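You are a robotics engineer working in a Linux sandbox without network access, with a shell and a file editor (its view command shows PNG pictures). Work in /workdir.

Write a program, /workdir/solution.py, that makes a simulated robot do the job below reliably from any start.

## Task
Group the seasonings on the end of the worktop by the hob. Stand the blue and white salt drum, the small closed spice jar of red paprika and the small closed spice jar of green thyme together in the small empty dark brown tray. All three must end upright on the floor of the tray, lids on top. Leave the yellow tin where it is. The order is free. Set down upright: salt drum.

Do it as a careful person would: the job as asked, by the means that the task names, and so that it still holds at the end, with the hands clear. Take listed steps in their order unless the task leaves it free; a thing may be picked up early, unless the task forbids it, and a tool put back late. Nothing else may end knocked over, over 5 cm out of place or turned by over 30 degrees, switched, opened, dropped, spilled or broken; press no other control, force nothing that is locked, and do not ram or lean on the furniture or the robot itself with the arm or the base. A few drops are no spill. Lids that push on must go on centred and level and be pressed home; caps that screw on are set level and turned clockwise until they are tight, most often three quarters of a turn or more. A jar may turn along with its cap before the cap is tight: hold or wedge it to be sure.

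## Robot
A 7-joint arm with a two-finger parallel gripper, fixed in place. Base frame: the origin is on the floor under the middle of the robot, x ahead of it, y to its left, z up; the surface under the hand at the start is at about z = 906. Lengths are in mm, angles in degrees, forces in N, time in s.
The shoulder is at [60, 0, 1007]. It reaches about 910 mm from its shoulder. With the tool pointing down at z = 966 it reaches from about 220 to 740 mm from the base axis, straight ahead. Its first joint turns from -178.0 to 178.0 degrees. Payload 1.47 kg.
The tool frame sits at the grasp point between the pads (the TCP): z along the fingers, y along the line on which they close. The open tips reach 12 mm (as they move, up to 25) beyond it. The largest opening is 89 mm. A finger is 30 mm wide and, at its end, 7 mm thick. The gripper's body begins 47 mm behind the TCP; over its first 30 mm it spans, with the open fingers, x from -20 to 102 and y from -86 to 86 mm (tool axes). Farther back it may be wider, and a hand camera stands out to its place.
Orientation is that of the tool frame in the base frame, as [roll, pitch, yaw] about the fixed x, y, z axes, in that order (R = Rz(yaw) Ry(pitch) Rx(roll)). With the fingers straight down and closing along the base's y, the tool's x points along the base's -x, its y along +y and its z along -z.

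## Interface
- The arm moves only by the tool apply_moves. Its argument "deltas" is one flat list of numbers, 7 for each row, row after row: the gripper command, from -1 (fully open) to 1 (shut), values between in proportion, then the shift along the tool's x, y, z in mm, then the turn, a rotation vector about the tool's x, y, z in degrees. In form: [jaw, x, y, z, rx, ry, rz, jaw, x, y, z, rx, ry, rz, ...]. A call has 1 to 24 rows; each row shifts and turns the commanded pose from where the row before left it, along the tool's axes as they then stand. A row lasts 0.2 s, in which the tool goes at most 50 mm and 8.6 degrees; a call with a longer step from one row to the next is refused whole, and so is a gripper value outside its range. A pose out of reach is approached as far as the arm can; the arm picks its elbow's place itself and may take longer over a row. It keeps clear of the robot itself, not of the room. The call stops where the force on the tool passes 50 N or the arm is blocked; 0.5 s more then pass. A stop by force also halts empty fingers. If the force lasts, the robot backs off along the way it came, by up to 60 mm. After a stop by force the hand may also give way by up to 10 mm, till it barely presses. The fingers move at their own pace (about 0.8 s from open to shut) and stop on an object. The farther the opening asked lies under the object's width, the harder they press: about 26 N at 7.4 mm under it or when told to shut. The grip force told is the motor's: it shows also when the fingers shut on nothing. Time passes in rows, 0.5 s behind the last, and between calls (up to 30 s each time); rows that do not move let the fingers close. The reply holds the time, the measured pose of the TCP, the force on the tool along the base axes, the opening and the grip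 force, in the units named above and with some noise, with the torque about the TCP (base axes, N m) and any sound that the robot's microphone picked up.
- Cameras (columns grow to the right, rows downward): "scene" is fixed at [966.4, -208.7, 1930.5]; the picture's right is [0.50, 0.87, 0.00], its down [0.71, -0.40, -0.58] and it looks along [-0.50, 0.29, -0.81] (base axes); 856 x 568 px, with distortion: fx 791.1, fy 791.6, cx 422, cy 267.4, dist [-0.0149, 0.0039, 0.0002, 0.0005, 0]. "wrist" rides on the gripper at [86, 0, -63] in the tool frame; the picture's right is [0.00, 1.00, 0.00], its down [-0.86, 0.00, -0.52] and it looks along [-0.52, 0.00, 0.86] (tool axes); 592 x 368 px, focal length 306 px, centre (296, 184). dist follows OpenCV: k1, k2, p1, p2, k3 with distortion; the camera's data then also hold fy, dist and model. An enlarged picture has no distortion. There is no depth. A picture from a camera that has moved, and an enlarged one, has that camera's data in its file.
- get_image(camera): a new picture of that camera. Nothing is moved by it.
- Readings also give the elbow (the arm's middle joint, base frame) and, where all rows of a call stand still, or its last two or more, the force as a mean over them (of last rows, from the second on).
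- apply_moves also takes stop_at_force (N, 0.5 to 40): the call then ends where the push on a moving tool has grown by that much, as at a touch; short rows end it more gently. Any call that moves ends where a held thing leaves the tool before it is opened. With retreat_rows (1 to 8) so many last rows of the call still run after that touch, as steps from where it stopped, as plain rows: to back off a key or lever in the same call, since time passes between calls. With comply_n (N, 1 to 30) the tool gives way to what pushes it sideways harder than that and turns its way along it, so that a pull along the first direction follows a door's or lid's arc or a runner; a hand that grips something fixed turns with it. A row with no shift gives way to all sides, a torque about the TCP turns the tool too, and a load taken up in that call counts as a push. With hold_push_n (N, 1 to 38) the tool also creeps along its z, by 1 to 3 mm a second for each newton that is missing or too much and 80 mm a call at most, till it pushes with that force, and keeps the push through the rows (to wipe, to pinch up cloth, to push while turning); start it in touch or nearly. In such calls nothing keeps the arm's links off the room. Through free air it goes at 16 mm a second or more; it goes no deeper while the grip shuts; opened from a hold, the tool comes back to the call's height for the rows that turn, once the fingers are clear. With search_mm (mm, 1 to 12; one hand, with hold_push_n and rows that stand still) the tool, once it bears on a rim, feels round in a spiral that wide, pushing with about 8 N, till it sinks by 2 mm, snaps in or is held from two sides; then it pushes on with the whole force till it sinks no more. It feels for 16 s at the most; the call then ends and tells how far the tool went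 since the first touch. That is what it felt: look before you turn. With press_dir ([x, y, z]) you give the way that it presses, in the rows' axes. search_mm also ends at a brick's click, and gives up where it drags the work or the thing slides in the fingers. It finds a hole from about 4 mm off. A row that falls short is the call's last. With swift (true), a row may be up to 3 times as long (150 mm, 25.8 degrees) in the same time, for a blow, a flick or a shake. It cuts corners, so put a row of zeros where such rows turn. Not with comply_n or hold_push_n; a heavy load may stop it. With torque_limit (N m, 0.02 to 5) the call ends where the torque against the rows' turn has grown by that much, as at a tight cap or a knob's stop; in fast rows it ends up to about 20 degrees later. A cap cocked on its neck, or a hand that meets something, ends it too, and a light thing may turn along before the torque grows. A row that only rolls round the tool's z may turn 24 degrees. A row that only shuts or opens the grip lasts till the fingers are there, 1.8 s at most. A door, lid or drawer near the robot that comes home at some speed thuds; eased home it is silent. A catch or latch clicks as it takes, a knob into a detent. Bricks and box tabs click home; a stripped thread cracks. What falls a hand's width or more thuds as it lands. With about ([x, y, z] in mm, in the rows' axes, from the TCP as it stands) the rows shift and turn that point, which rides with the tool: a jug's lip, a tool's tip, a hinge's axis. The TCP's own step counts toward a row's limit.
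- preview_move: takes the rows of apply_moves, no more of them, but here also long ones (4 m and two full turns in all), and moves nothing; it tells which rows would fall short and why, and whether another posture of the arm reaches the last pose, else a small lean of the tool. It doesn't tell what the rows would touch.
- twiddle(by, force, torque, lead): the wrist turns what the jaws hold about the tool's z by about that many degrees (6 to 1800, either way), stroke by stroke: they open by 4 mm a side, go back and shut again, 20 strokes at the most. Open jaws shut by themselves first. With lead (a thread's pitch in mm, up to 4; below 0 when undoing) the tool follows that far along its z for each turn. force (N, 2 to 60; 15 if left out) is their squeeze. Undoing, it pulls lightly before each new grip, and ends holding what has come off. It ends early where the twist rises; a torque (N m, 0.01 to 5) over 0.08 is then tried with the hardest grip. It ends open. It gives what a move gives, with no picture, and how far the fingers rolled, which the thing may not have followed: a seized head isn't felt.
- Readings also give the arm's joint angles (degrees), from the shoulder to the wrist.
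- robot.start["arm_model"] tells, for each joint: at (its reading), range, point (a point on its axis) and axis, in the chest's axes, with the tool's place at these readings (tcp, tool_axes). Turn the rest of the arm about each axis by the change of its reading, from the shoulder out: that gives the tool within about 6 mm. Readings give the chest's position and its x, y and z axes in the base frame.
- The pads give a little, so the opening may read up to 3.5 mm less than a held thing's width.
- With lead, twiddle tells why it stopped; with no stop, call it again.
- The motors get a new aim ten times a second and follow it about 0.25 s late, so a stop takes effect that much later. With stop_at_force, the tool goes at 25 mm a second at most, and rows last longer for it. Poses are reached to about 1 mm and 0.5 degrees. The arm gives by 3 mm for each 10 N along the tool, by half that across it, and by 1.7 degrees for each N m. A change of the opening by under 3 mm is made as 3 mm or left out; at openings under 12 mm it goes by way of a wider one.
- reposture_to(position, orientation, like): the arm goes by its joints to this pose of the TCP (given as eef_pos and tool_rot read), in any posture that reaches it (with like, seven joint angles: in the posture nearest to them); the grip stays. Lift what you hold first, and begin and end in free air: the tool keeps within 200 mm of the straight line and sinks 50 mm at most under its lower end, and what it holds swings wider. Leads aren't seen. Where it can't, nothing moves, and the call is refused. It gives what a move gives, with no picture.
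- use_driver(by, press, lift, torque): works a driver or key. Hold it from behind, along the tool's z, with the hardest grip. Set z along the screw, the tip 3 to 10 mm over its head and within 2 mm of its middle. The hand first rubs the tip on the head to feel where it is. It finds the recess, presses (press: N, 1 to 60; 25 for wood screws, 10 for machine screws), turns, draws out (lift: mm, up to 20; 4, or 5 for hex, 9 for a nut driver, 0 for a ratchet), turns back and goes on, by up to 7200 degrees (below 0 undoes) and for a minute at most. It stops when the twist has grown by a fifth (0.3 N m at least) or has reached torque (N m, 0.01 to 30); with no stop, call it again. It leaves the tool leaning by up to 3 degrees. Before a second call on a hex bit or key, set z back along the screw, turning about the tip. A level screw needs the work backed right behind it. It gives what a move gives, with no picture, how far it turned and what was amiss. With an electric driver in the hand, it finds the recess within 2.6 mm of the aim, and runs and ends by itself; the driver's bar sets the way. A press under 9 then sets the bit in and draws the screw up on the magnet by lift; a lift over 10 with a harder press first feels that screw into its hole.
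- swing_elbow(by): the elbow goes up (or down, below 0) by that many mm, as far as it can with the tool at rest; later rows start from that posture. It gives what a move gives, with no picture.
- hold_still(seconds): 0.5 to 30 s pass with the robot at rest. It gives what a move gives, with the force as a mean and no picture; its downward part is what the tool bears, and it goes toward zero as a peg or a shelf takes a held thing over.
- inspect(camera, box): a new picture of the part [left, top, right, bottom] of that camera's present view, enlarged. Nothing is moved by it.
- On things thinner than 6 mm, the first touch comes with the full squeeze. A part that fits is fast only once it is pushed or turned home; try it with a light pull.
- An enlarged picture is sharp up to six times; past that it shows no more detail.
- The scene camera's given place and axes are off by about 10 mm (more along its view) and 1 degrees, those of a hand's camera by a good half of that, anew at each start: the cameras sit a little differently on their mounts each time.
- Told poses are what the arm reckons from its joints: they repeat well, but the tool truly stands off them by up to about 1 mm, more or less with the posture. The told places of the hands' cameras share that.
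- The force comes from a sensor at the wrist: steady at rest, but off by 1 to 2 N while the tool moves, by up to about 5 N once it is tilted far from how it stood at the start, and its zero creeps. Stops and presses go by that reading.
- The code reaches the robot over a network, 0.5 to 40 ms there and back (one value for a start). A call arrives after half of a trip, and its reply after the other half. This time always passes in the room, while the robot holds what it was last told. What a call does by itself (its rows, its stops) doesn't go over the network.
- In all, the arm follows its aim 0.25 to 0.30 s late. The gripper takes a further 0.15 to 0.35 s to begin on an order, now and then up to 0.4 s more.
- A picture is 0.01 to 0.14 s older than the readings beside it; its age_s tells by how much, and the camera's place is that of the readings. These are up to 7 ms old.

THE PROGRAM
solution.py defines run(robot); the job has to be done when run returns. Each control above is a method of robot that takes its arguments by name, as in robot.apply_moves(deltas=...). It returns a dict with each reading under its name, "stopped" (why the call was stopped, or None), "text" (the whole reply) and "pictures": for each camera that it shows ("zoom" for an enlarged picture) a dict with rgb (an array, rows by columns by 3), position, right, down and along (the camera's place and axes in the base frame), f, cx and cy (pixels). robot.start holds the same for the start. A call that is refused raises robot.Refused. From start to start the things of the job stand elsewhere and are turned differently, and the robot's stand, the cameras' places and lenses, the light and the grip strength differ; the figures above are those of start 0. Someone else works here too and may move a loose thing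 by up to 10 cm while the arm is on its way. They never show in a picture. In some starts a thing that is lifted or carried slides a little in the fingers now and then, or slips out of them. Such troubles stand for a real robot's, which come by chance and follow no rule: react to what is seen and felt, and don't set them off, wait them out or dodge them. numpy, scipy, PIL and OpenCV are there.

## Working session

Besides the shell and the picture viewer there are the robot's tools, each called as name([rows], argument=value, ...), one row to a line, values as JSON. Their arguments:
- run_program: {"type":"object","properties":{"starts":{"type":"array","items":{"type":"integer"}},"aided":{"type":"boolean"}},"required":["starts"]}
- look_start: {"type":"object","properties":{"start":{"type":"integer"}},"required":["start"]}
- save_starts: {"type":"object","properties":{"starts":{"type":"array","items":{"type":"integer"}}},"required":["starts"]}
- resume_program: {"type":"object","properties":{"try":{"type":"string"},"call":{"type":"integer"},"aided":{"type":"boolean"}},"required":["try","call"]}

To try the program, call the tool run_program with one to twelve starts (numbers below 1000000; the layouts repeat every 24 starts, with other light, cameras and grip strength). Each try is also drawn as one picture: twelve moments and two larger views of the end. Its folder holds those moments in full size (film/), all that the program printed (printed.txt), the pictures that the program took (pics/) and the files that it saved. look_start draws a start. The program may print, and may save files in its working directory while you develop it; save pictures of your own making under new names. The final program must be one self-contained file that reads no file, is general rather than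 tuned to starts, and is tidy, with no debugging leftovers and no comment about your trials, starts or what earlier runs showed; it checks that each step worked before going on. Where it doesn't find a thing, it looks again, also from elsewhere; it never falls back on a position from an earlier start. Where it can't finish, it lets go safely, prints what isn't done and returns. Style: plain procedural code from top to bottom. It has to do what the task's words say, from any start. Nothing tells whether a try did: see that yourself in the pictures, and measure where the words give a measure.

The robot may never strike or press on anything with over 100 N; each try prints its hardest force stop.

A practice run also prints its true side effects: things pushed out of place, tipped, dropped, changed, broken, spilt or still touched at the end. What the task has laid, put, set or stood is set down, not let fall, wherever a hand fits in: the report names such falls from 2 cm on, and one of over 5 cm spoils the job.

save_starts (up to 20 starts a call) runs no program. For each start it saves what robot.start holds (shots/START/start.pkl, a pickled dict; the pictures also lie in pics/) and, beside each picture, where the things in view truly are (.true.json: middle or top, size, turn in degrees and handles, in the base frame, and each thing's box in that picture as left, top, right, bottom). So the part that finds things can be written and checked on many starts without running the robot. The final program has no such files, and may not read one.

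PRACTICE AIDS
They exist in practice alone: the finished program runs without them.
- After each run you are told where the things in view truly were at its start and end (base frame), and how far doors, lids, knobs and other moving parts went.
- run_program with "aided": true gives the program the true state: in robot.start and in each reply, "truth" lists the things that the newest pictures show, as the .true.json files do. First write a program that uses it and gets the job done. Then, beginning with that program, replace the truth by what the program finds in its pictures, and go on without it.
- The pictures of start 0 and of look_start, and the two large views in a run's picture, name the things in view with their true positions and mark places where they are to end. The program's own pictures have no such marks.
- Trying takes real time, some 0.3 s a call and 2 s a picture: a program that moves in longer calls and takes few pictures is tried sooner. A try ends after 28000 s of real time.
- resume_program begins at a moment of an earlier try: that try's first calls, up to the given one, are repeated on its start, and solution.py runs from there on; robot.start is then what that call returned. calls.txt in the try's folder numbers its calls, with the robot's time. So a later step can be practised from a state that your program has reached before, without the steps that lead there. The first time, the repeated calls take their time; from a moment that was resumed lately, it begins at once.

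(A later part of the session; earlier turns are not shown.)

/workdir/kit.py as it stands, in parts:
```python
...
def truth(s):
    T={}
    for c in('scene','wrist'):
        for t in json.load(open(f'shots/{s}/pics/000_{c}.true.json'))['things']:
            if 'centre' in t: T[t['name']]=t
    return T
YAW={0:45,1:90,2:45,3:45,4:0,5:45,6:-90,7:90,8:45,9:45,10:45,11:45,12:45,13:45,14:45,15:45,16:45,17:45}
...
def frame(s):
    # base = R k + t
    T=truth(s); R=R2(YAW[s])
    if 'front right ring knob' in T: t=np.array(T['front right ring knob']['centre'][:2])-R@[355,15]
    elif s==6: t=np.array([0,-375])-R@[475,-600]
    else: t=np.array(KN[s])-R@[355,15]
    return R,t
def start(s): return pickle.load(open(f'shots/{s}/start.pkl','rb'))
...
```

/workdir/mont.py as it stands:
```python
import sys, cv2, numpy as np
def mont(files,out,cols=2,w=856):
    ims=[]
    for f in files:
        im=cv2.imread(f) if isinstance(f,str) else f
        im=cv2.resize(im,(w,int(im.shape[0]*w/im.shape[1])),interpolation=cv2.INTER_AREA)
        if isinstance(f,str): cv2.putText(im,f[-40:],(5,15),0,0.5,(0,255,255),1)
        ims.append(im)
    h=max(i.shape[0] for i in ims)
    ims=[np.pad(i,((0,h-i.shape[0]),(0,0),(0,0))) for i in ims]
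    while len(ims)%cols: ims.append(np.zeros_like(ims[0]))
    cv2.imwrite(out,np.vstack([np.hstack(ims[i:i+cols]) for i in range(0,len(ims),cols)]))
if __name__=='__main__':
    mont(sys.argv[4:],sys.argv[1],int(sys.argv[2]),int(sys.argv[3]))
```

View /workdir/tmp/a.png

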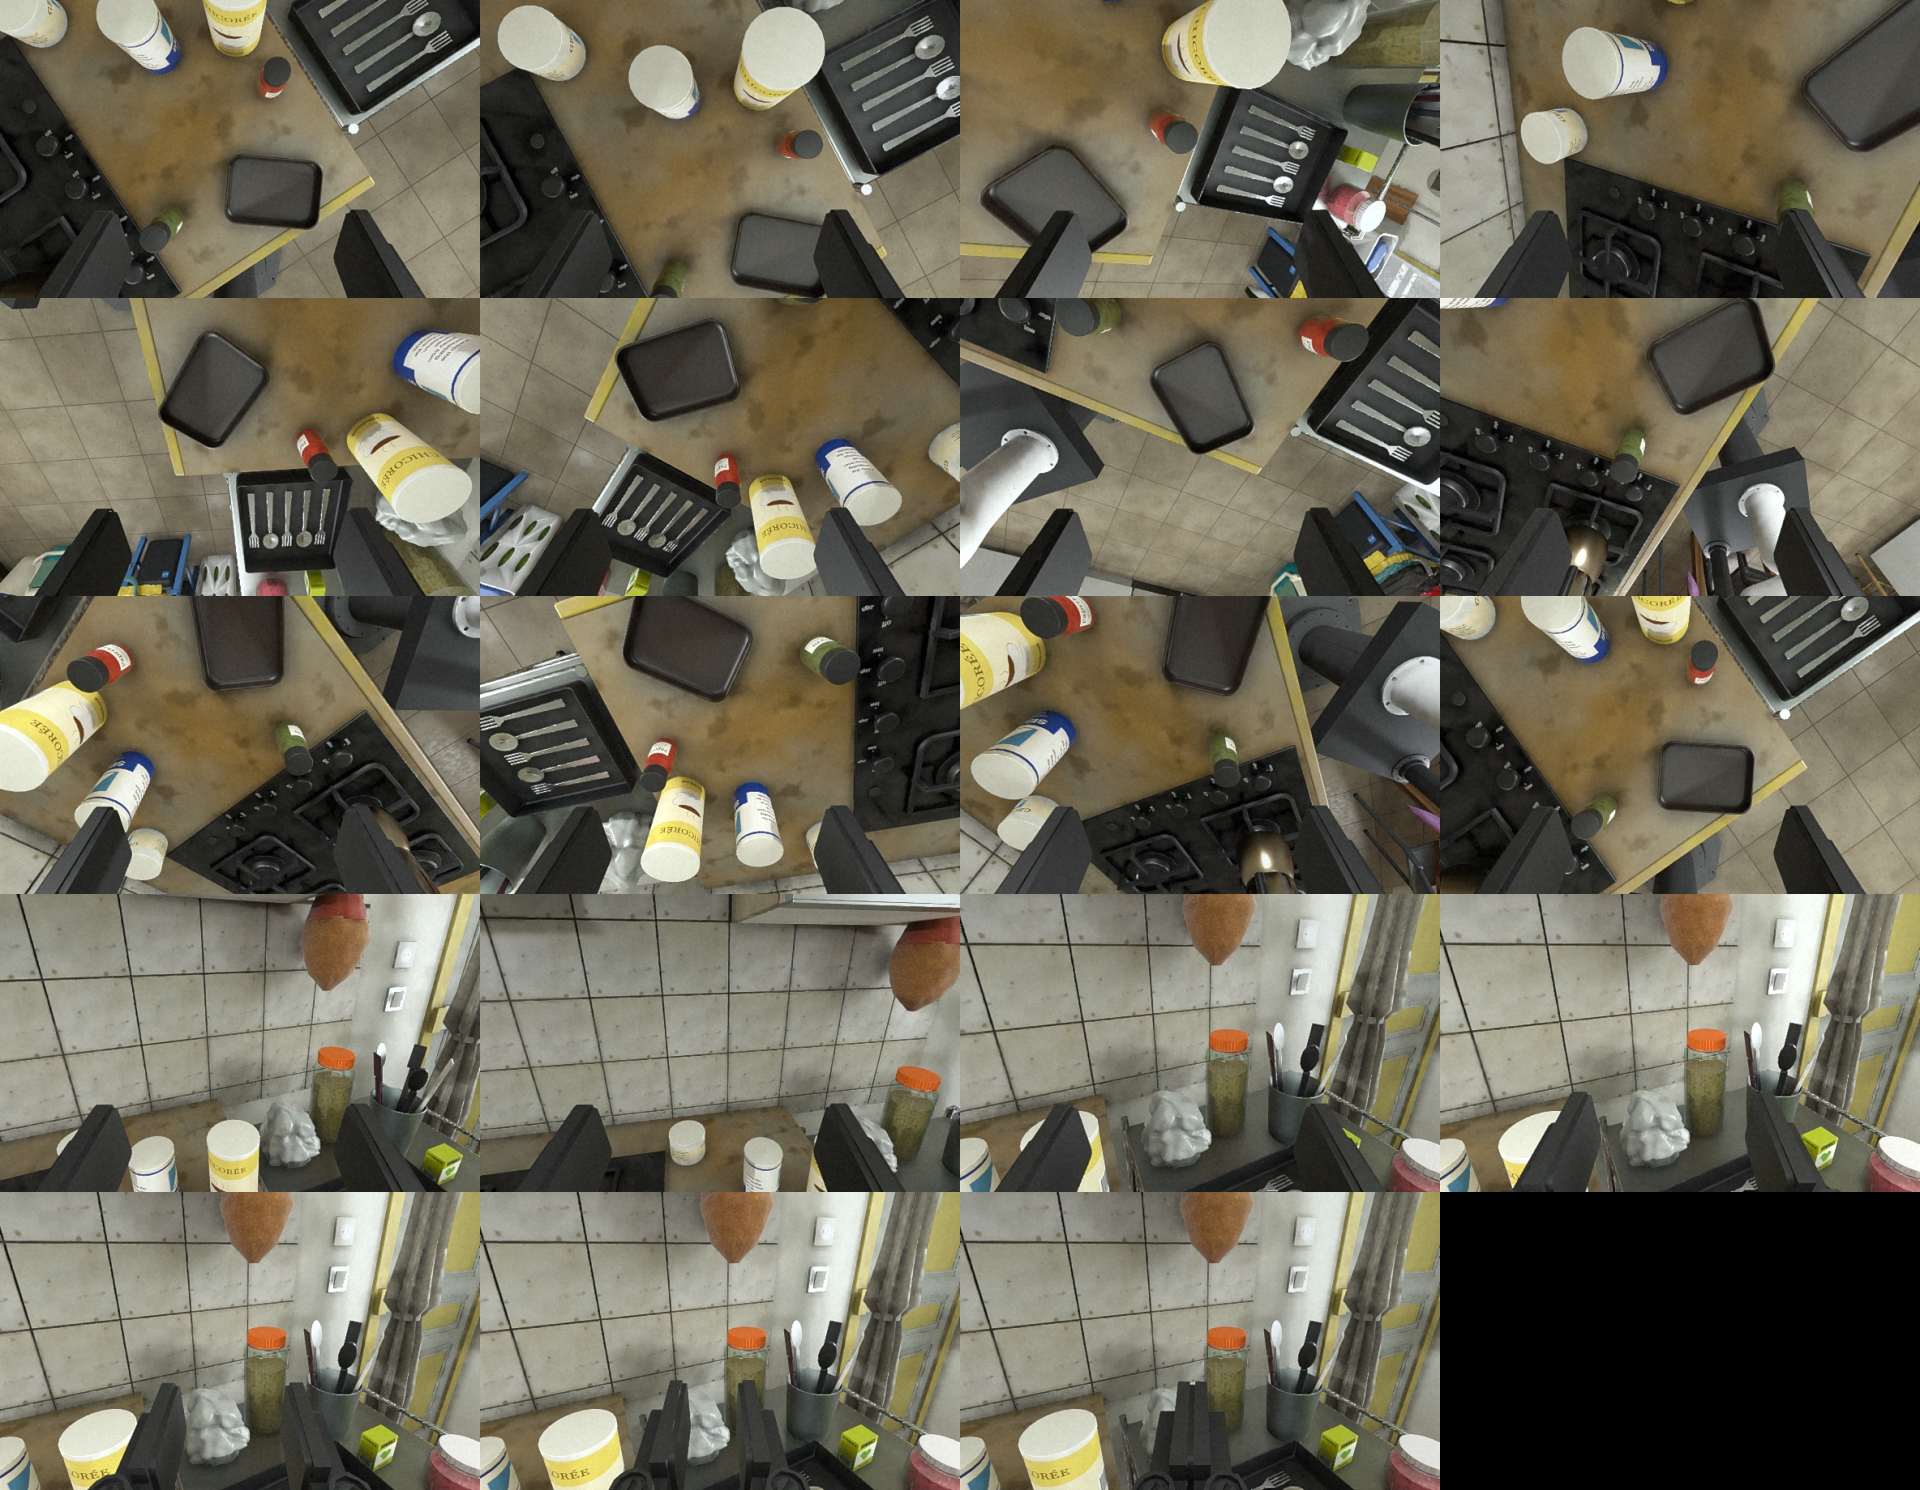

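```bash
cd /workdir; python3 -c "
import pickle,cv2
from mont import mont
L=pickle.load(open('runs/003_start2/log.pkl','rb'))
P=[o['pictures']['wrist']['rgb'][...,::-1].copy() for n,k,o in L if n=='get_image']
mont([cv2.resize(P[i],None,fx=2,fy=2,interpolation=cv2.INTER_CUBIC) for i in (12,13)],'tmp/a.png',1,1184)
"
```

```text
(no output)
```

View /workdir/tmp/a.png

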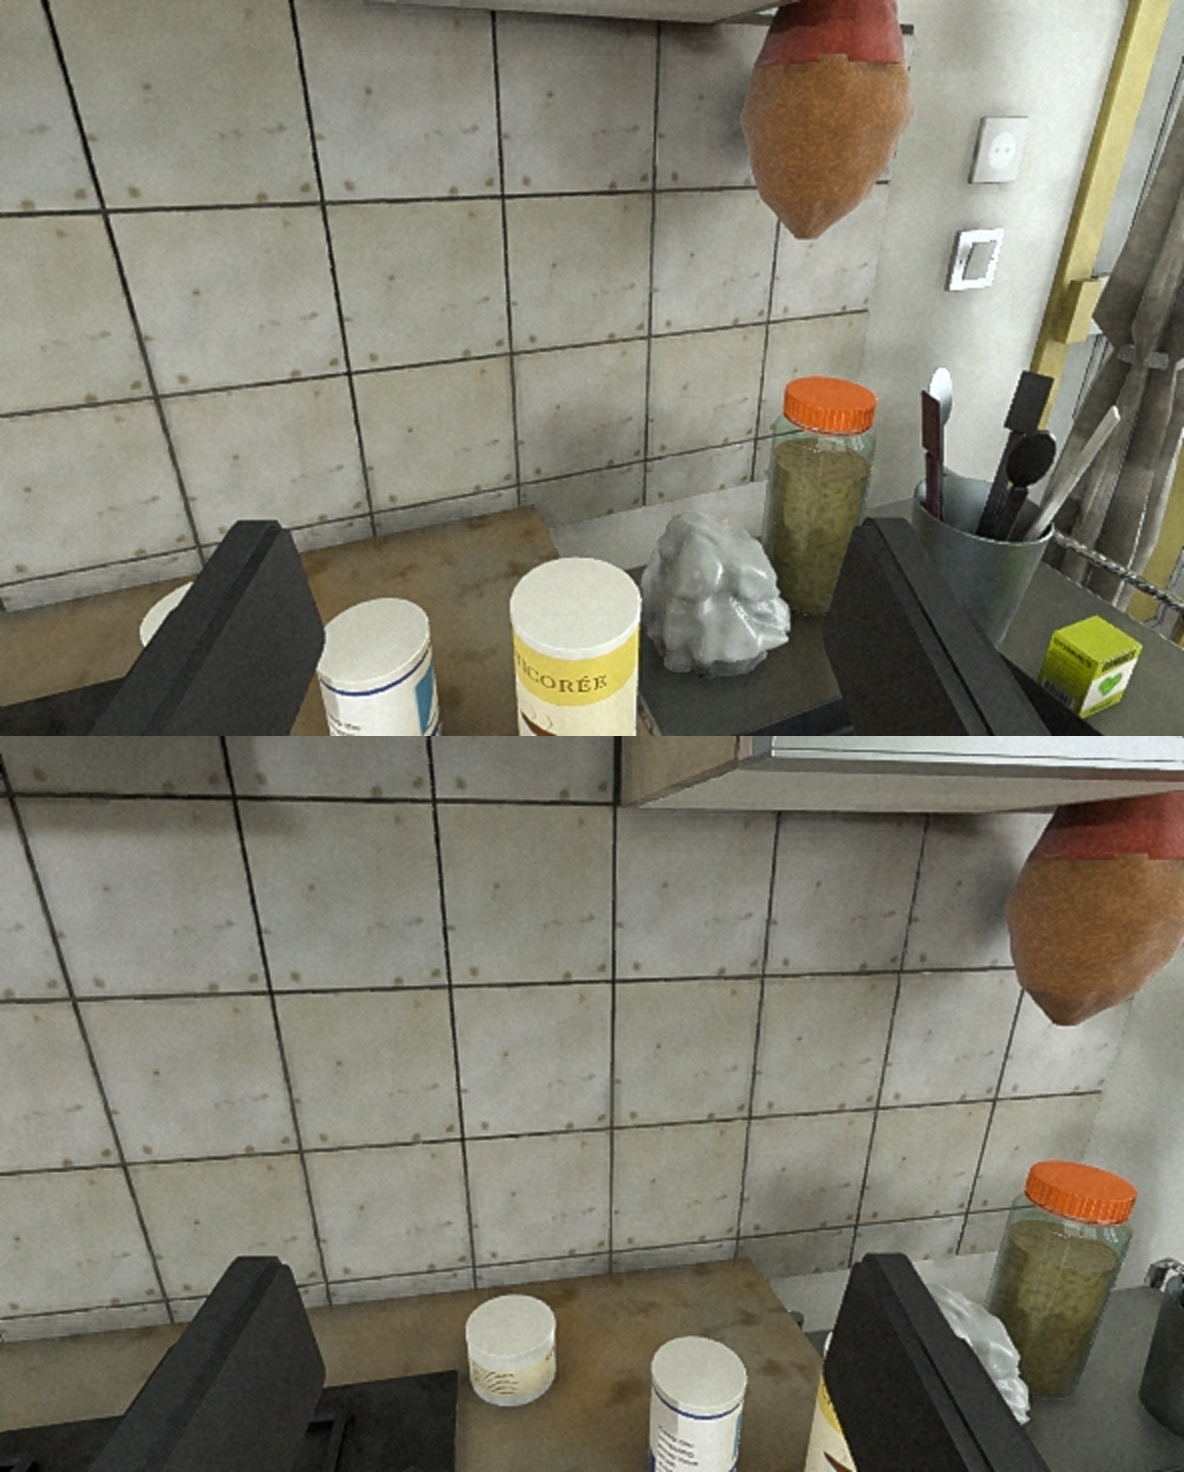

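```bash
cd /workdir; cat > tri2.py <<'E'
from kit import *
L=pickle.load(open('runs/003_start2/log.pkl','rb'))
P=[o['pictures']['wrist'] for n,k,o in L if n=='get_image']
R,t=frame(2)
def ray(i,u,v):
    c=P[i]; u=u/2-.25;v=v/2-.25
    d=c['along']+c['right']*(u-c['cx'])/c['f']+c['down']*(v-c['cy'])/c['f']
    p=c['position'].copy(); p[:2]=R.T@(p[:2]-t); d[:2]=R.T@d[:2]
    return p,d/np.linalg.norm(d)
def tri(L):
    A=np.zeros((3,3));b=np.zeros(3)
    for l in L:
        p,d=ray(*l); M=np.eye(3)-np.outer(d,d); A+=M;b+=M@p
    return np.linalg.solve(A,b).round()
def pl(i,u,v,ax,z):
    p,d=ray(i,u,v); return (p+d*(z-p[ax])/d[ax]).round()
print('back corner',pl(12,533,507,2,900),pl(13,748,1260-736,2,900),tri([(12,533,507),(13,748,1260-736)]))
print('cup back',pl(13,622,70,0,905),pl(12,715,22,0,905))
v=pl(13,622,70,0,905)[1]
print('cup front',pl(13,738,32,1,v),pl(13,770,20,1,v),pl(13,770,4,1,v))
print('ham tip',tri([(12,805,238),(13,1067,1024-736),(14,(1217-960)*592/240,(964-894)*592/240)]))
print(P[12]['position'],P[13]['position'])
print(pl(12,742,120,0,800),pl(12,912,120,0,800))
E
python3 tri2.py; tail -12 runs/003_start2/calls.txt; python3 -c "
import pickle
L=pickle.load(open('runs/003_start2/log.pkl','rb'))
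for n,k,o in L[-9:]: print(n,k if len(str(k))<60 else '',o.get('width'),o.get('t'))
"
```

```text
back corner [ 911. -379.  900.] [ 912. -379.  900.] [ 912. -379.  899.]
cup back [ 905. -201. 1428.] [ 905. -584. 1426.]
cup front [ 630. -201. 1423.] [ 593. -201. 1423.] [ 594. -201. 1430.]
ham tip [ 821. -661. 1222.]
[ 478.     9.6 1325.2] [ 356.9  124.2 1375.1]
[ 800. -557. 1334.] [ 800. -752. 1334.]
29 43.0 s apply_moves
30 43.0 s get_image
31 46.0 s apply_moves
32 46.0 s get_image
33 47.3 s apply_moves
34 47.3 s get_image
35 48.6 s apply_moves
36 48.7 s get_image
37 50.0 s apply_moves
38 50.0 s get_image
39 51.1 s apply_moves
40 51.2 s get_image
get_image {'camera': 'wrist'} None None
apply_moves {'deltas': [-0.5, 0, 0, 0, 0, 0, 0]} 66.8 47.3
get_image {'camera': 'wrist'} None None
apply_moves {'deltas': [0, 0, 0, 0, 0, 0, 0]} 44.8 48.6
get_image {'camera': 'wrist'} None None
apply_moves {'deltas': [0.5, 0, 0, 0, 0, 0, 0]} 22.0 50.0
get_image {'camera': 'wrist'} None None
apply_moves {'deltas': [1, 0, 0, 0, 0, 0, 0]} 0.0 51.1
get_image {'camera': 'wrist'} None None
```

```bash
cd /workdir; cat > parts/a_head.py <<'E'
"""Stand the salt drum, the paprika jar and the thyme jar in the small brown tray.

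Lengths are in mm, angles in degrees, all in the base frame unless said otherwise.
A tool pose is [x, y, z, heading, pitch]: the fingers close along a level line, the camera is on the
heading's side, and the fingers swing from straight down toward the heading by the pitch.
A thing's pose is [x, y, z, heading, tilt]: its middle, and the lean of its lid toward the heading.
The tray's pose is [x, y, heading of its long side].
Worktop coordinates (u, v) start at the front corner of its end: u runs to the wall, v to the hob.
"""
import itertools

import cv2
import numpy as np
from scipy.optimize import least_squares, minimize
from scipy.spatial.transform import Rotation

TOP = 900.0
SIZES = {'paprika': (20, 95), 'thyme': (20, 95), 'salt': (35, 125), 'tin': (41, 150), 'tub': (43, 62)}
WANTED = ('paprika', 'thyme', 'salt')
TRAY_HALF = np.array([75.0, 55.0])
TRAY_WALL, TRAY_FLOOR, TRAY_HEIGHT, TRAY_CORNER = 3.0, 4.0, 25.0, 18.0

# The fixed room as boxes (u, v, z from and to), with a margin.
ROOM = np.array([
    [[0, 900], [0, 2000], [0, TOP - 3]],        # worktop
    [[25, 555], [345, 950], [0, 908]],          # hob
    [[70, 380], [365, 425], [0, 940]],          # knobs
    [[25, 555], [425, 950], [0, 955]],          # pan supports
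    [[85, 225], [440, 610], [0, 1150]],         # coffee pot
    [[638, 900], [-900, 2000], [0, 2500]],      # wall
    [[325, 900], [-240, 195], [1400, 2500]],    # wall cupboard
    [[200, 900], [195, 2000], [1550, 2500]],    # headroom over the hob
    [[350, 900], [-900, -120], [0, 2500]],      # things that stand and hang beyond the end
], float)

SHOULDER = np.array([60.0, 0.0, 1007.0])
UPPER_ARM, FOREARM, WRIST_OFFSET, HAND_LENGTH = 297.6, 351.2, 76.0, 247.0
FULL_OPENING = 89.0
CAMERA_PLACE = np.array([86.0, 0.0, -63.0])
UP = np.array([0.0, 0.0, 1.0])
CARRY_HEIGHT = 42.0
APPROACH = 70.0


class Trouble(Exception):
    """A step did not work out."""


# ---------------------------------------------------------------- geometry

def unit(v):
    return v / np.maximum(np.linalg.norm(v, axis=-1, keepdims=True), 1e-9)


def dot(a, b):
    return np.einsum('...i,...i->...', a, b)


def wrap(angle):
    return (angle + 180.0) % 360.0 - 180.0


def ramp(x, zero, one):
    return np.clip((x - zero) / (one - zero), 0, 1)


def grid(*ranges):
    return np.stack(np.meshgrid(*ranges, indexing='ij'), -1).reshape(-1, len(ranges)).astype(float)


def turned(xy, angle):
    c, s = np.cos(np.radians(angle)), np.sin(np.radians(angle))
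    return np.stack([c * xy[..., 0] - s * xy[..., 1], s * xy[..., 0] + c * xy[..., 1]], -1)


def to_frame(frame, points):
    return turned(points[..., :2] - frame[..., :2], -frame[..., 2])


def from_frame(frame, points):
    return turned(points[..., :2], frame[..., 2]) + frame[..., :2]


def tool_axes(pose):
    """Rotation matrices whose columns are the tool's x, y and z."""
    h, p = np.radians(pose[..., 3]), np.radians(pose[..., 4])
    x = np.stack([np.cos(p) * np.cos(h), np.cos(p) * np.sin(h), np.sin(p)], -1)
    z = np.stack([np.sin(p) * np.cos(h), np.sin(p) * np.sin(h), -np.cos(p)], -1)
    return np.stack([x, np.cross(z, x), z], -1)


def lid_direction(pose):
    h, t = np.radians(pose[..., 3]), np.radians(pose[..., 4])
    return np.stack([np.sin(t) * np.cos(h), np.sin(t) * np.sin(h), np.cos(t)], -1)


def shifted(pose, by):
    out = np.array(pose, float)
    out[..., :3] += by
    return out


def backed_off(pose, distance):
    return shifted(pose, -distance * tool_axes(pose)[..., 2])


def bearing(points):
    return np.degrees(np.arctan2(points[..., 1] - SHOULDER[1], points[..., 0] - SHOULDER[0]))


def unwound(pose):
    """The same pose, with its heading within half a turn of the arm's own bearing."""
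    out = np.array(pose, float)
    out[..., 3] = bearing(out) + wrap(out[..., 3] - bearing(out))
    return out


def held_pose(tool, grip):
    """Pose of a held thing. A grip is its middle in the tool frame and the pitch that sets it upright."""
    middle = tool[..., :3] + np.einsum('...ij,...j->...i', tool_axes(tool), grip[..., :3])
    return np.concatenate([middle, tool[..., 3:4], grip[..., 3:] - tool[..., 4:]], -1)


def holding_pose(middle, heading, pitch, grip):
    """Tool pose that has a held thing's middle at the given place."""
    pose = np.zeros(np.shape(heading) + (5,))
    pose[..., 3], pose[..., 4] = heading, pitch
    pose[..., :3] = middle - np.einsum('...ij,...j->...i', tool_axes(pose), grip[..., :3])
    return unwound(pose)


def box_distance(excess):
    """Signed distance to a box, from how far a point lies beyond each pair of its faces."""
    return np.linalg.norm(np.maximum(excess, 0), axis=-1) + np.minimum(excess.max(-1), 0)


def thing_distance(name, pose, points):
    radius, height = SIZES[name]
    d = points - pose[..., :3]
    along = dot(d, lid_direction(pose))
    across = np.sqrt(np.maximum(dot(d, d) - along ** 2, 0))
    return box_distance(np.stack([across - radius, np.abs(along) - height / 2], -1))


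def rim_distance(local):
    """Signed distance to the tray's outer edge, in the tray's own frame."""
    return box_distance(np.abs(local) - TRAY_HALF + TRAY_CORNER) - TRAY_CORNER


E
cat > parts/b_plan.py <<'E'
# ---------------------------------------------------------------- the arm and what it may touch

def arm_posture(poses):
    """Elbow, wrist, forearm direction and reachability of tool poses, with the elbow up."""
    axes = tool_axes(poses)
    x, z = axes[..., 0], axes[..., 2]
    hub = poses[..., :3] - HAND_LENGTH * z
    fore = unit(poses[..., :3] - SHOULDER) * [1, 1, 0]
    wrist = hub
    for _ in range(8):
        side = unit(fore - dot(fore, z)[..., None] * z)
        before, wrist = wrist, hub - WRIST_OFFSET * side
        span = np.linalg.norm(wrist - SHOULDER, axis=-1)
        out = unit((wrist - SHOULDER) * [1, 1, 0])
        rise = np.arcsin((wrist[..., 2] - SHOULDER[2]) / span) + np.arccos(
            np.clip((UPPER_ARM ** 2 + span ** 2 - FOREARM ** 2) / (2 * UPPER_ARM * span), -1, 1))
        elbow = SHOULDER + UPPER_ARM * (np.cos(rise)[..., None] * out + np.sin(rise)[..., None] * UP)
        slope = np.arctan2((wrist - elbow)[..., 2], dot(wrist - elbow, out)) - np.radians(12.75)
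        fore = np.cos(slope)[..., None] * out + np.sin(slope)[..., None] * UP
    bend = np.degrees(np.arccos(np.clip(dot(fore, z), -1, 1)))
    roll = np.degrees(np.arccos(np.clip(dot(side, x), -1, 1)))
    twist = dot(unit(np.cross(fore, z)), np.cross(UP, out))
    fine = (span < 630) & (dot(wrist - SHOULDER, out) > 170) & (bend > 25) & (bend < 160)
    fine &= (roll < 160) & (twist > 0.1) & (np.linalg.norm(wrist - before, axis=-1) < 3)
    return elbow, wrist, fore, fine


def finger_reach(opening):
    """How far the finger tips stand beyond the TCP; they swing on links of 55 mm."""
    return np.sqrt(55.0 ** 2 - (opening / 2 - 9) ** 2) - 30


def hand_balls(opening):
    """Balls [x, y, z, radius] in the tool frame that cover the hand: the pads, and all the rest."""
    tip, half = finger_reach(opening), opening / 2
    pads = [(x, s * (half + r), tip - back, r)
            for s in (-1, 1) for x in (-11.5, 0, 11.5) for back, r in ((3, 4), (12, 4.5), (22, 5), (32, 5.5))]
    rest = [(86, 0, -65, 22), (62, 0, -98, 12), (-45, 0, -105, 27), (0, 0, -86, 22),
            (0, 0, -160, 46), (0, 0, -200, 46), (0, 0, -242, 52)]
    for s in (-1, 1):
        rest += [(x, s * (half + 12), tip - 45, 10) for x in (-6, 6)]
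        rest += [(0, s * (half + 25), tip - 60, 14), (0, s * (half + 28), tip - 80, 15),
                 (0, s * (half / 2 + 16), tip / 2 - 61, 10), (0, s * 32, -86, 22),
                 (0, s * 22, -118, 34), (0, s * 50, -168, 16)]
    return np.array(pads, float), np.array(rest, float)


def thing_balls(name, poses):
    """Points (N, M, 3) on the surface of a thing."""
    radius, height = SIZES[name]
    angle, level = grid(np.radians(np.arange(0, 360, 22.5)), [-0.5, -0.2, 0.15, 0.5]).T
    local = np.column_stack([radius * np.cos(angle), radius * np.sin(angle), -level * height])
    return poses[:, None, :3] + local @ tool_axes(poses * [1, 1, 1, 1, -1]).transpose(0, 2, 1)


def free_space(world, points, skip=None):
    """Distance from points to the room, the tray's wall and all things but the one skipped."""
    local = np.concatenate([to_frame(world['worktop'], points), points[..., 2:]], -1)
    gap = np.full(points.shape[:-1], np.inf)
    for box in ROOM:
        gap = np.minimum(gap, box_distance(np.abs(local - box.mean(1)) - np.ptp(box, axis=1) / 2))
    for name, pose in world['things'].items():
        if name != skip:
            gap = np.minimum(gap, thing_distance(name, pose, points))
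    if world['tray'] is not None:
        wall = np.abs(rim_distance(to_frame(world['tray'], points)) + TRAY_WALL / 2) - TRAY_WALL / 2
        gap = np.minimum(gap, box_distance(np.stack([wall, points[..., 2] - TOP - TRAY_HEIGHT], -1)))
    return gap


def clearance(world, poses, opening, skip=None, grip=None):
    """Least gap round the arm (and the skipped thing, if it is held); -99 where out of reach."""
    elbow, wrist, fore, fine = arm_posture(poses)
    gap = np.full(len(poses), -99.0)
    poses, elbow, wrist, fore = poses[fine], elbow[fine], wrist[fine], fore[fine]
    balls = np.vstack(hand_balls(opening))
    hand = poses[:, None, :3] + balls[:, :3] @ tool_axes(poses).transpose(0, 2, 1)
    hinge = unit(np.cross(fore, tool_axes(poses)[..., 2]))
    arm = [wrist + 40 * hinge, wrist - 40 * hinge] + [wrist + (elbow - wrist) * k for k in (0.25, 0.5, 0.75)]
    points = np.concatenate([hand, np.stack(arm, 1)], 1)
    radii = np.r_[balls[:, 3], 52, 52, 75, 75, 75]
    if grip is not None:
        load = thing_balls(skip, held_pose(poses, grip))
        points, radii = np.concatenate([points, load], 1), np.r_[radii, np.ones(load.shape[1])]
    gap[fine] = (free_space(world, points, skip) - radii).min(1)
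    return gap


def line_poses(a, b, step=12.0):
    count = int(max(np.linalg.norm(b[:3] - a[:3]), 2.5 * np.abs(b[3:] - a[3:]).max()) / step) + 2
    return np.linspace(a, b, count)


def find_route(world, start, goal, opening, skip=None, grip=None):
    """The cheapest clear chain of straight moves from start to goal, or None."""
    ends = np.array([start, goal])
    end_gaps = np.maximum(clearance(world, ends, opening, skip, grip), -5)

    def is_clear(a, b, margin):
        poses = line_poses(a, b)
        away = np.linalg.norm(poses[:, None, :3] - ends[:, :3], axis=-1)
        need = np.minimum(margin, (end_gaps - 1 + 0.15 * away).min(1))
        return np.all((clearance(world, poses, opening, skip, grip) >= need) | (away[:, 0] < 1))

    routes = [[start, goal]]
    for level in max(start[2], goal[2]) + np.array([0, 40, 75, 130, 180]):
        for share in (0, 1):
            a, b = np.r_[start[:2], level, start[3:]], np.r_[goal[:2], level, goal[3:]]
            routes.append([start, a, b, goal])
            routes.append([start, a, np.r_[(b, a)[share][:3], (a, b)[share][3:]], b, goal])
        for u, v, share in grid(np.arange(0, 520, 55), np.arange(-40, 410, 55), [0, 0.5, 1]):
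            via = np.r_[from_frame(world['worktop'], np.array([u, v])), level,
                        start[3:] + share * (goal[3:] - start[3:])]
            routes.append([start, via, goal])
            if grip is not None:
                routes.append([start, np.r_[start[:2], level, start[3:]], via,
                               np.r_[goal[:2], level, goal[3:]], goal])

    def cost(route):
        legs = np.diff(route, axis=0)
        rise = max(pose[2] for pose in route) - max(start[2], goal[2])
        return np.linalg.norm(legs[:, :3], axis=1).sum() + 10 * len(legs) + (grip is not None) * 8 * rise

    for margin, route in sorted(itertools.product((18, 9), routes), key=lambda m: cost(m[1]) - 25 * m[0]):
        corners = np.array(route[1:-1] or [goal])
        if clearance(world, corners, opening, skip, grip).min() >= min(margin, end_gaps.min() - 1):
            if all(is_clear(a, b, margin) for a, b in zip(route, route[1:])):
                return route[1:]
    return None


# ---------------------------------------------------------------- planning a transfer

def is_upright(pose):
    return abs(pose[4]) < 10


def tray_margin(world, name):
    """How far a thing's foot is inside the tray's wall."""
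    local = to_frame(world['tray'], world['things'][name])
    return -rim_distance(local) - TRAY_WALL - SIZES[name][0]


def stands_in_tray(world, name):
    return name in world['things'] and is_upright(world['things'][name]) and tray_margin(world, name) > -3


def tray_layouts(world, fixed):
    """Layouts (least gap, {name: xy}) of all three things in the tray, round those that stay put."""
    stay = {name: to_frame(world['tray'], world['things'][name]) for name in fixed}
    free = [name for name in WANTED if name not in stay]

    def gaps(x):
        spots = {**stay, **dict(zip(free, x.reshape(-1, 2)))}
        out = [-rim_distance(spots[name]) - TRAY_WALL - SIZES[name][0] for name in free]
        out += [np.linalg.norm(spots[a] - spots[b]) - SIZES[a][0] - SIZES[b][0]
                for a, b in itertools.combinations(WANTED, 2) if a in free or b in free]
        return np.array(out)

    layouts = []
    for end, side in itertools.product((-1, 1), (-1, 1)):
        usual = {'salt': (-26 * end, 0), 'paprika': (42 * end, 24 * side), 'thyme': (42 * end, -24 * side)}
        x0 = np.array([usual[name] for name in free], float).ravel()
        x = minimize(lambda x: np.exp(-gaps(x) / 2.5).sum() + 2e-5 * np.sum((x - x0) ** 2), x0).x
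        layouts.append((gaps(x).min(), dict(zip(free, from_frame(world['tray'], x.reshape(-1, 2))))))
    best = max(gap for gap, _ in layouts)
    return [layout for layout in layouts if layout[0] > best - 1]


def tray_spots(world, name):
    """Places in the tray for a thing's middle that leave room for the rest."""
    fixed = [other for other in WANTED if other != name and other in world['placed']]
    level = TOP + TRAY_FLOOR + SIZES[name][1] / 2
    spots = []
    for _, layout in tray_layouts(world, fixed):
        if all(np.linalg.norm(layout[name] - spot[:2]) > 3 for spot in spots):
            spots.append(np.r_[layout[name], level])
    return spots


def worktop_spots(world, name, near):
    """Free places on the worktop for a thing's middle, the nearest first."""
    radius, height = SIZES[name]
    xy = from_frame(world['worktop'], grid(np.arange(60, 480, 20), np.arange(55, 300, 20)))
    room = free_space(world, np.column_stack([xy, np.full(len(xy), TOP + 90)]), name)
    for other, pose in world['things'].items():
        if other != name:
            room = np.minimum(room, thing_distance(other, pose, np.column_stack([xy, np.full(len(xy), TOP + 20)])))
    if world['tray'] is not None:
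        room = np.minimum(room, rim_distance(to_frame(world['tray'], xy)) + 15)
    order = np.argsort(np.linalg.norm(xy - near[:2], axis=1) - 4 * np.minimum(room - radius, 50))
    return [np.r_[xy[i], TOP + height / 2] for i in order[:24:3] if room[i] > radius + 22]


def jaw_opening(name, play):
    return min(2 * (SIZES[name][0] + play), FULL_OPENING)


def gap_cost(gap):
    return np.where(gap > 2.5, 60 * np.exp(-gap / 5.0), np.inf)


def approach_gap(world, name, poses, opening):
    """Least gap while the open hand slides along its fingers to or from the given poses."""
    return np.min([clearance(world, backed_off(poses, back), opening, name)
                   for back in np.linspace(0, APPROACH, 5)], axis=0)


def raised(name, poses, grip):
    """The poses lifted till the held thing's lowest point is at carrying height."""
    radius, height = SIZES[name]
    thing = held_pose(poses, grip)
    tilt = np.radians(thing[..., 4])
    low = thing[..., 2] - np.abs(np.cos(tilt)) * height / 2 - np.abs(np.sin(tilt)) * radius
    return shifted(poses, np.maximum(TOP + CARRY_HEIGHT - low, 0)[..., None] * UP)


def set_down_options(world, name, grip, spots):
    """Tool poses that stand the held thing on one of the spots, and their costs."""
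    options = grid(np.arange(len(spots)), np.arange(0, 360, 10))
    poses = holding_pose(np.array(spots)[options[:, 0].astype(int)], options[:, 1], grip[3], grip)
    gap = np.minimum(approach_gap(world, name, poses, jaw_opening(name, 7)),
                     clearance(world, raised(name, poses, grip), jaw_opening(name, 0), name, grip))
    return poses, gap_cost(gap)


def grasp_options(world, name, grip):
    """Tool poses that take the thing with the given grip, and their costs."""
    thing = world['things'][name]
    if is_upright(thing):
        headings, pitches = np.arange(0.0, 360, 10), grip[3]
    else:
        headings, pitches = thing[3] + np.array([0, 180]), grip[3] + np.array([-1, 1]) * thing[4]
    poses = holding_pose(thing[:3], headings, pitches, grip)
    lifted = clearance(world, raised(name, poses, grip), jaw_opening(name, 0), name, grip)
    gap = np.minimum(approach_gap(world, name, poses, jaw_opening(name, 11)), lifted)
    gap = np.minimum(gap, clearance(world, poses, jaw_opening(name, 0), name))
    return poses, gap_cost(gap)


def possible_grips(name, upright):
    """Grips near the lid, with their costs: deep and straight ones are best."""
    height = SIZES[name][1]
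    pitches = (0, 12, 22, 32, 42, 52, -12, -22, -32) if upright else (30, 40, 50, 60, 70, -30, -40, -50, -60)
    for pitch, depth, aside in grid(pitches, (28, 20, 12), (0,) if upright else (0, 8)):
        down = np.array([-np.sin(np.radians(pitch)), 0, np.cos(np.radians(pitch))])
        across = np.array([down[2], 0, -down[0]]) * np.sign(pitch)
        grip = np.r_[(height / 2 - depth) * down + aside * across, pitch]
        rest = hand_balls(jaw_opening(name, 0))[1]
        balls = rest[:, :3] @ tool_axes(np.zeros(5)).T
        if (thing_distance(name, held_pose(np.zeros(5), grip), balls) - rest[:, 3]).min() > 1:
            yield grip, 0.12 * abs(pitch) + 0.5 * (28 - depth) + 0.5 * aside


def plan_transfer(world, name, spots):
    """The best grasp, grip and set-down pose that take a thing to one of the spots, or None."""
    plans = []
    for grip, cost in possible_grips(name, is_upright(world['things'][name])):
        grasps, grasp_costs = grasp_options(world, name, grip)
        if not spots or np.isinf(grasp_costs).all():
            continue
        places, place_costs = set_down_options(world, name, grip, spots)
        total = cost + grasp_costs[:, None] + place_costs + 0.02 * np.abs(grasps[:, None, 3] - places[:, 3])
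        total += 0.01 * np.abs(grasps[:, None, 3] - world['pose'][3])
        total += 0.01 * np.linalg.norm(grasps[:, None, :2] - places[:, :2], axis=-1)
        i, j = np.unravel_index(total.argmin(), total.shape)
        if np.isfinite(total[i, j]):
            plans.append({'cost': total[i, j], 'grip': grip, 'grasp': grasps[i], 'place': places[j]})
    for plan in sorted(plans, key=lambda plan: plan['cost'])[:6]:
        ends = [raised(name, plan[key], plan['grip']) for key in ('grasp', 'place')]
        if find_route(world, *ends, jaw_opening(name, 0), name, plan['grip']):
            return plan
    return None


E
cat > t2.py <<'E'
import kit, time
exec(open('parts/a_head.py').read()); exec(open('parts/b_plan.py').read())
NAMES={'blue salt drum':'salt','paprika spice jar':'paprika','thyme spice jar':'thyme','yellow chicory tin':'tin','white coarse salt tub':'tub'}
def world_of(s):
    R,t=kit.frame(s); T=kit.truth(s)
    w={'worktop':np.r_[R@[250,-380]+t,kit.YAW[s]],'things':{},'placed':set(),'pose':np.array([400,0,1200,0,0.])}
    for n,k in NAMES.items():
        if n in T: w['things'][k]=np.r_[T[n]['centre'],0,0]
    w['things'].setdefault('tub',np.r_[R@[780,-75]+t,931,0,0]); w['things'].setdefault('tin',np.r_[R@[690,-280]+t,975,0,0])
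    w['tray']=np.r_[T['condiment tray']['centre'][:2],T['condiment tray']['yaw']+90]
    return w
if __name__=='__main__':
  for s in range(18):
    if s==14: continue
    w=world_of(s)
    for n in WANTED:
        t0=time.time(); p=plan_transfer(w,n,tray_spots(w,n))
        if p is None: print(s,n,'NONE'); continue
        r=find_route(w,raised(n,p['grasp'],p['grip']),raised(n,p['place'],p['grip']),jaw_opening(n,0),n,p['grip'])
        w['things'][n]=held_pose(p['place'],p['grip']); w['placed'].add(n); w['pose']=p['place']
        print(s,n,round(p['cost'],1),p['grip'].round(),p['grasp'].round(),p['place'].round(),to_frame(w['tray'],w['things'][n]).round(1),len(r),round(max(x[2] for x in r)-p['grasp'][2]),round(time.time()-t0,1))
E
python3 t2.py
```

```text
0 paprika 4.0 [ 0.  0. 20.  0.] [544. -37. 966.  -0.   0.] [474.  91. 971.  10.   0.] [ 44.  -24.1] 1 42 4.2
0 thyme 15.4 [ 0.  0. 20.  0.] [631. 203. 966.  40.   0.] [516. 113. 971.  40.   0.] [42.9 23.8] 1 42 1.4
0 salt 6.6 [ 0.  0. 34.  0.] [612.  47. 996. 100.   0.] [ 465.  160. 1001.  100.    0.] [-21.3  -1.3] 2 42 7.0
1 paprika 3.2 [ 0.  0. 20.  0.] [261. 309. 966. -10.   0.] [175. 402. 971. -10.   0.] [-44.1  24.1] 1 42 4.5
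1 thyme 16.8 [ 0.  0. 20.  0.] [207. 602. 966. -80.   0.] [143. 438. 971. -60.   0.] [-43.8 -23.8] 1 42 1.4
1 salt 5.8 [ 0.  0. 34.  0.] [327. 426. 996.  30.   0.] [ 109.  376. 1001.   30.    0.] [22.9  0.3] 2 42 8.7
2 paprika 5.7 [-4.  0. 19. 12.] [681.  76. 966. -10.  12.] [534.  82. 971. -10.  12.] [-44.1  24.1] 1 42 4.7
2 thyme 16.0 [ 0.  0. 20.  0.] [436. 189. 966. -10.   0.] [487.  77. 971. -10.   0.] [-43.8 -23.8] 1 42 1.6
2 salt 9.0 [-7.  0. 34. 12.] [699. 262. 996.   0.  12.] [ 518.   13. 1001.  -60.   12.] [22.9  0.3] 2 42 6.0
3 paprika 3.1 [ 0.  0. 20.  0.] [509.  71. 966.   0.   0.] [520. 214. 971.   0.   0.] [44. 24.] 1 42 4.3
3 thyme 18.6 [-4.  0. 19. 12.] [639. 385. 966.  70.  12.] [516. 262. 971.  80.  12.] [ 39.5 -23.8] 1 42 2.7
3 salt 9.6 [-13.   0.  32.  22.] [747. 140. 996.  20.  22.] [ 582.  246. 1001.   20.   22.] [-23.   3.] 1 42 3.0
4 paprika 7.2 [-4.  0. 19. 12.] [ 590. -367.  966.  -30.   12.] [ 469. -173.  971.  -30.   12.] [ 44.  -24.1] 2 42 5.9
4 thyme 15.5 [ 0.  0. 20.  0.] [638. -80. 966. -80.   0.] [ 470. -125.  971.  -80.    0.] [42.9 23.8] 1 42 1.4
4 salt 6.6 [ 0.  0. 34.  0.] [ 543. -271.  996. -170.    0.] [ 405. -147. 1001. -170.    0.] [-21.4  -1.4] 2 42 6.3
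5 paprika 2.7 [ 0.  0. 20.  0.] [544.  -7. 966.  -0.   0.] [472.  46. 971.   0.   0.] [-44.1  24.1] 1 42 3.8
5 thyme 19.3 [-4.  0. 19. 12.] [603. 450. 966.  40.  12.] [497.  86. 971.  70.  12.] [-35.9 -23.5] 2 42 5.7
5 salt 6.8 [ 0.  0. 34.  0.] [581. 157. 996. 130.   0.] [ 433.  106. 1001.  130.    0.] [25.3  5.3] 2 42 4.2
6 paprika 3.1 [ 0.  0. 20.  0.] [ 466. -230.  966.    0.    0.] [ 459. -309.  971.   -0.    0.] [-44.1  24.1] 1 42 3.5
6 thyme 17.3 [-4.  0. 19. 12.] [ 501. -528.  966.    0.   12.] [ 413. -319.  971.   -0.   12.] [-43.8 -23.8] 2 42 2.8
6 salt 45.4 [-28.   0.  32.  42.] [ 330. -738. 1004.  -50.   42.] [ 450. -379. 1009.  -70.   42.] [22.9  0.3] 2 82 2.6
7 paprika 4.4 [ 0.  0. 20.  0.] [301. 516. 966. -70.   0.] [203. 434. 971. -70.   0.] [44. 24.] 1 42 4.0
7 thyme 19.0 [-4.  0. 19. 12.] [ 80. 676. 966.  60.  12.] [169. 400. 971.  60.  12.] [ 36.6 -23.6] 2 42 6.0
7 salt 10.2 [  7.   0.  34. -12.] [317. 600. 996. -50. -12.] [ 136.  458. 1001.  -50.  -12.] [-24.3   4.3] 2 42 4.2
8 paprika 2.8 [ 0.  0. 20.  0.] [474.  86. 966. -10.   0.] [409. 135. 971. -10.   0.] [-44.1 -24.1] 1 42 3.5
8 thyme 14.2 [ 0.  0. 20.  0.] [522. 338. 966. -70.   0.] [384. 176. 971. -70.   0.] [-32.5  23.2] 1 42 3.6
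8 salt 9.8 [ 0.  0. 34.  0.] [645. 120. 996.  30.   0.] [ 446.  197. 1001.   30.    0.] [26.2 -6.2] 1 42 3.8
9 paprika 3.0 [ 0.  0. 20.  0.] [565.  64. 966.   0.   0.] [457. 123. 971.  -0.   0.] [ 44.  -24.1] 1 42 4.3
9 thyme 32.6 [-4.  0. 19. 12.] [554. 441. 966.  20.  12.] [423. 158. 971. -30.  12.] [42.9 23.8] 2 118 15.3
9 salt 9.0 [-7.  0. 34. 12.] [672. 171. 996.  30.  12.] [ 393.   95. 1001.   30.   12.] [-21.3  -1.3] 2 42 8.2
10 paprika 2.9 [ 0.  0. 20.  0.] [550.  84. 966. -20.   0.] [488. 141. 971. -20.   0.] [-44.1 -24.1] 1 42 3.7
10 thyme 16.9 [ 0.  0. 20.  0.] [557. 373. 966.  10.   0.] [444. 122. 971.  10.   0.] [-40.2  23.8] 2 42 5.7
10 salt 6.4 [ 0.  0. 34.  0.] [652. 146. 996. -50.   0.] [ 438.  192. 1001.  -50.    0.] [23.7 -3.7] 2 42 4.4
11 paprika 3.1 [ 0.  0. 20.  0.] [498.  61. 966.  -0.   0.] [464. 194. 971.  -0.   0.] [44. 24.] 1 42 4.5
11 thyme 15.8 [ 0.  0. 20.  0.] [576. 201. 966. 130.   0.] [440. 236. 971. 130.   0.] [ 31.9 -22.6] 2 42 3.9
11 salt 8.4 [ 0.  0. 34.  0.] [665. 146. 996.  80.   0.] [ 505.  256. 1001.   50.    0.] [-28.1   7.7] 1 42 3.0
12 paprika 4.2 [ 0.  0. 20.  0.] [ 512.   96.  966. -130.    0.] [ 438.  139.  971. -130.    0.] [ 44.  -24.1] 1 42 3.5
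12 thyme 40.2 [ 0.  0. 20.  0.] [546. 419. 966. -60.   0.] [ 457.  184.  971. -100.    0.] [38.3 23.9] 1 42 1.7
12 salt 6.8 [ 0.  0. 34.  0.] [608. 119. 996. -40.   0.] [ 389.  190. 1001.  -40.    0.] [-24.1  -4.1] 3 118 23.1
13 paprika 4.5 [ 0.  0. 20.  0.] [633.  60. 966. -50.   0.] [474. 209. 971. -50.   0.] [ 44.  -24.1] 2 42 6.3
13 thyme 17.9 [-4.  0. 19. 12.] [648. 302. 966. -40.  12.] [454. 253. 971. -50.  12.] [43.9 23.9] 2 42 1.4
13 salt 6.7 [ 0.  0. 34.  0.] [620. 163. 996.  10.   0.] [ 405.  204. 1001.   10.    0.] [-20.9  -0.2] 2 42 6.8
15 paprika 2.8 [ 0.  0. 20.  0.] [596. -50. 966.  -0.   0.] [520.  31. 971.  -0.   0.] [-44.1 -24.1] 1 42 4.8
15 thyme 17.0 [ 0.  0. 20.  0.] [554. 236. 966.  50.   0.] [478.   9. 971.  40.   0.] [-43.8  23.8] 2 42 5.7
15 salt 10.8 [ 13.   0.  32. -22.] [699. 285. 996. 150. -22.] [ 469.   80. 1001.  130.  -22.] [22.9 -0.3] 1 42 3.8
16 paprika 3.1 [ 0.  0. 20.  0.] [607. 141. 966.   0.   0.] [467. 171. 971.  -0.   0.] [ 44.  -24.1] 1 42 4.7
16 thyme 19.7 [-4.  0. 19. 12.] [614. 431. 966.  40.  12.] [461. 218. 971. 110.  12.] [42.9 23.8] 2 82 4.7
16 salt 7.0 [ 0.  0. 34.  0.] [589. 309. 996. 170.   0.] [ 400.  186. 1001.  170.    0.] [-21.4  -1.4] 2 172 19.6
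17 paprika 3.1 [ 0.  0. 20.  0.] [493.  19. 966.   0.   0.] [387. 110. 971.  -0.   0.] [-44.1  24.1] 1 42 4.1
17 thyme 14.7 [ 0.  0. 20.  0.] [539. 296. 966.  50.   0.] [410. 152. 971.  50.   0.] [-35.6 -23.5] 1 42 1.8
17 salt 9.0 [ 0.  0. 34.  0.] [623. 118. 996. -10.   0.] [ 344.  168. 1001.  -20.    0.] [25.7  5.7] 2 82 17.2
```

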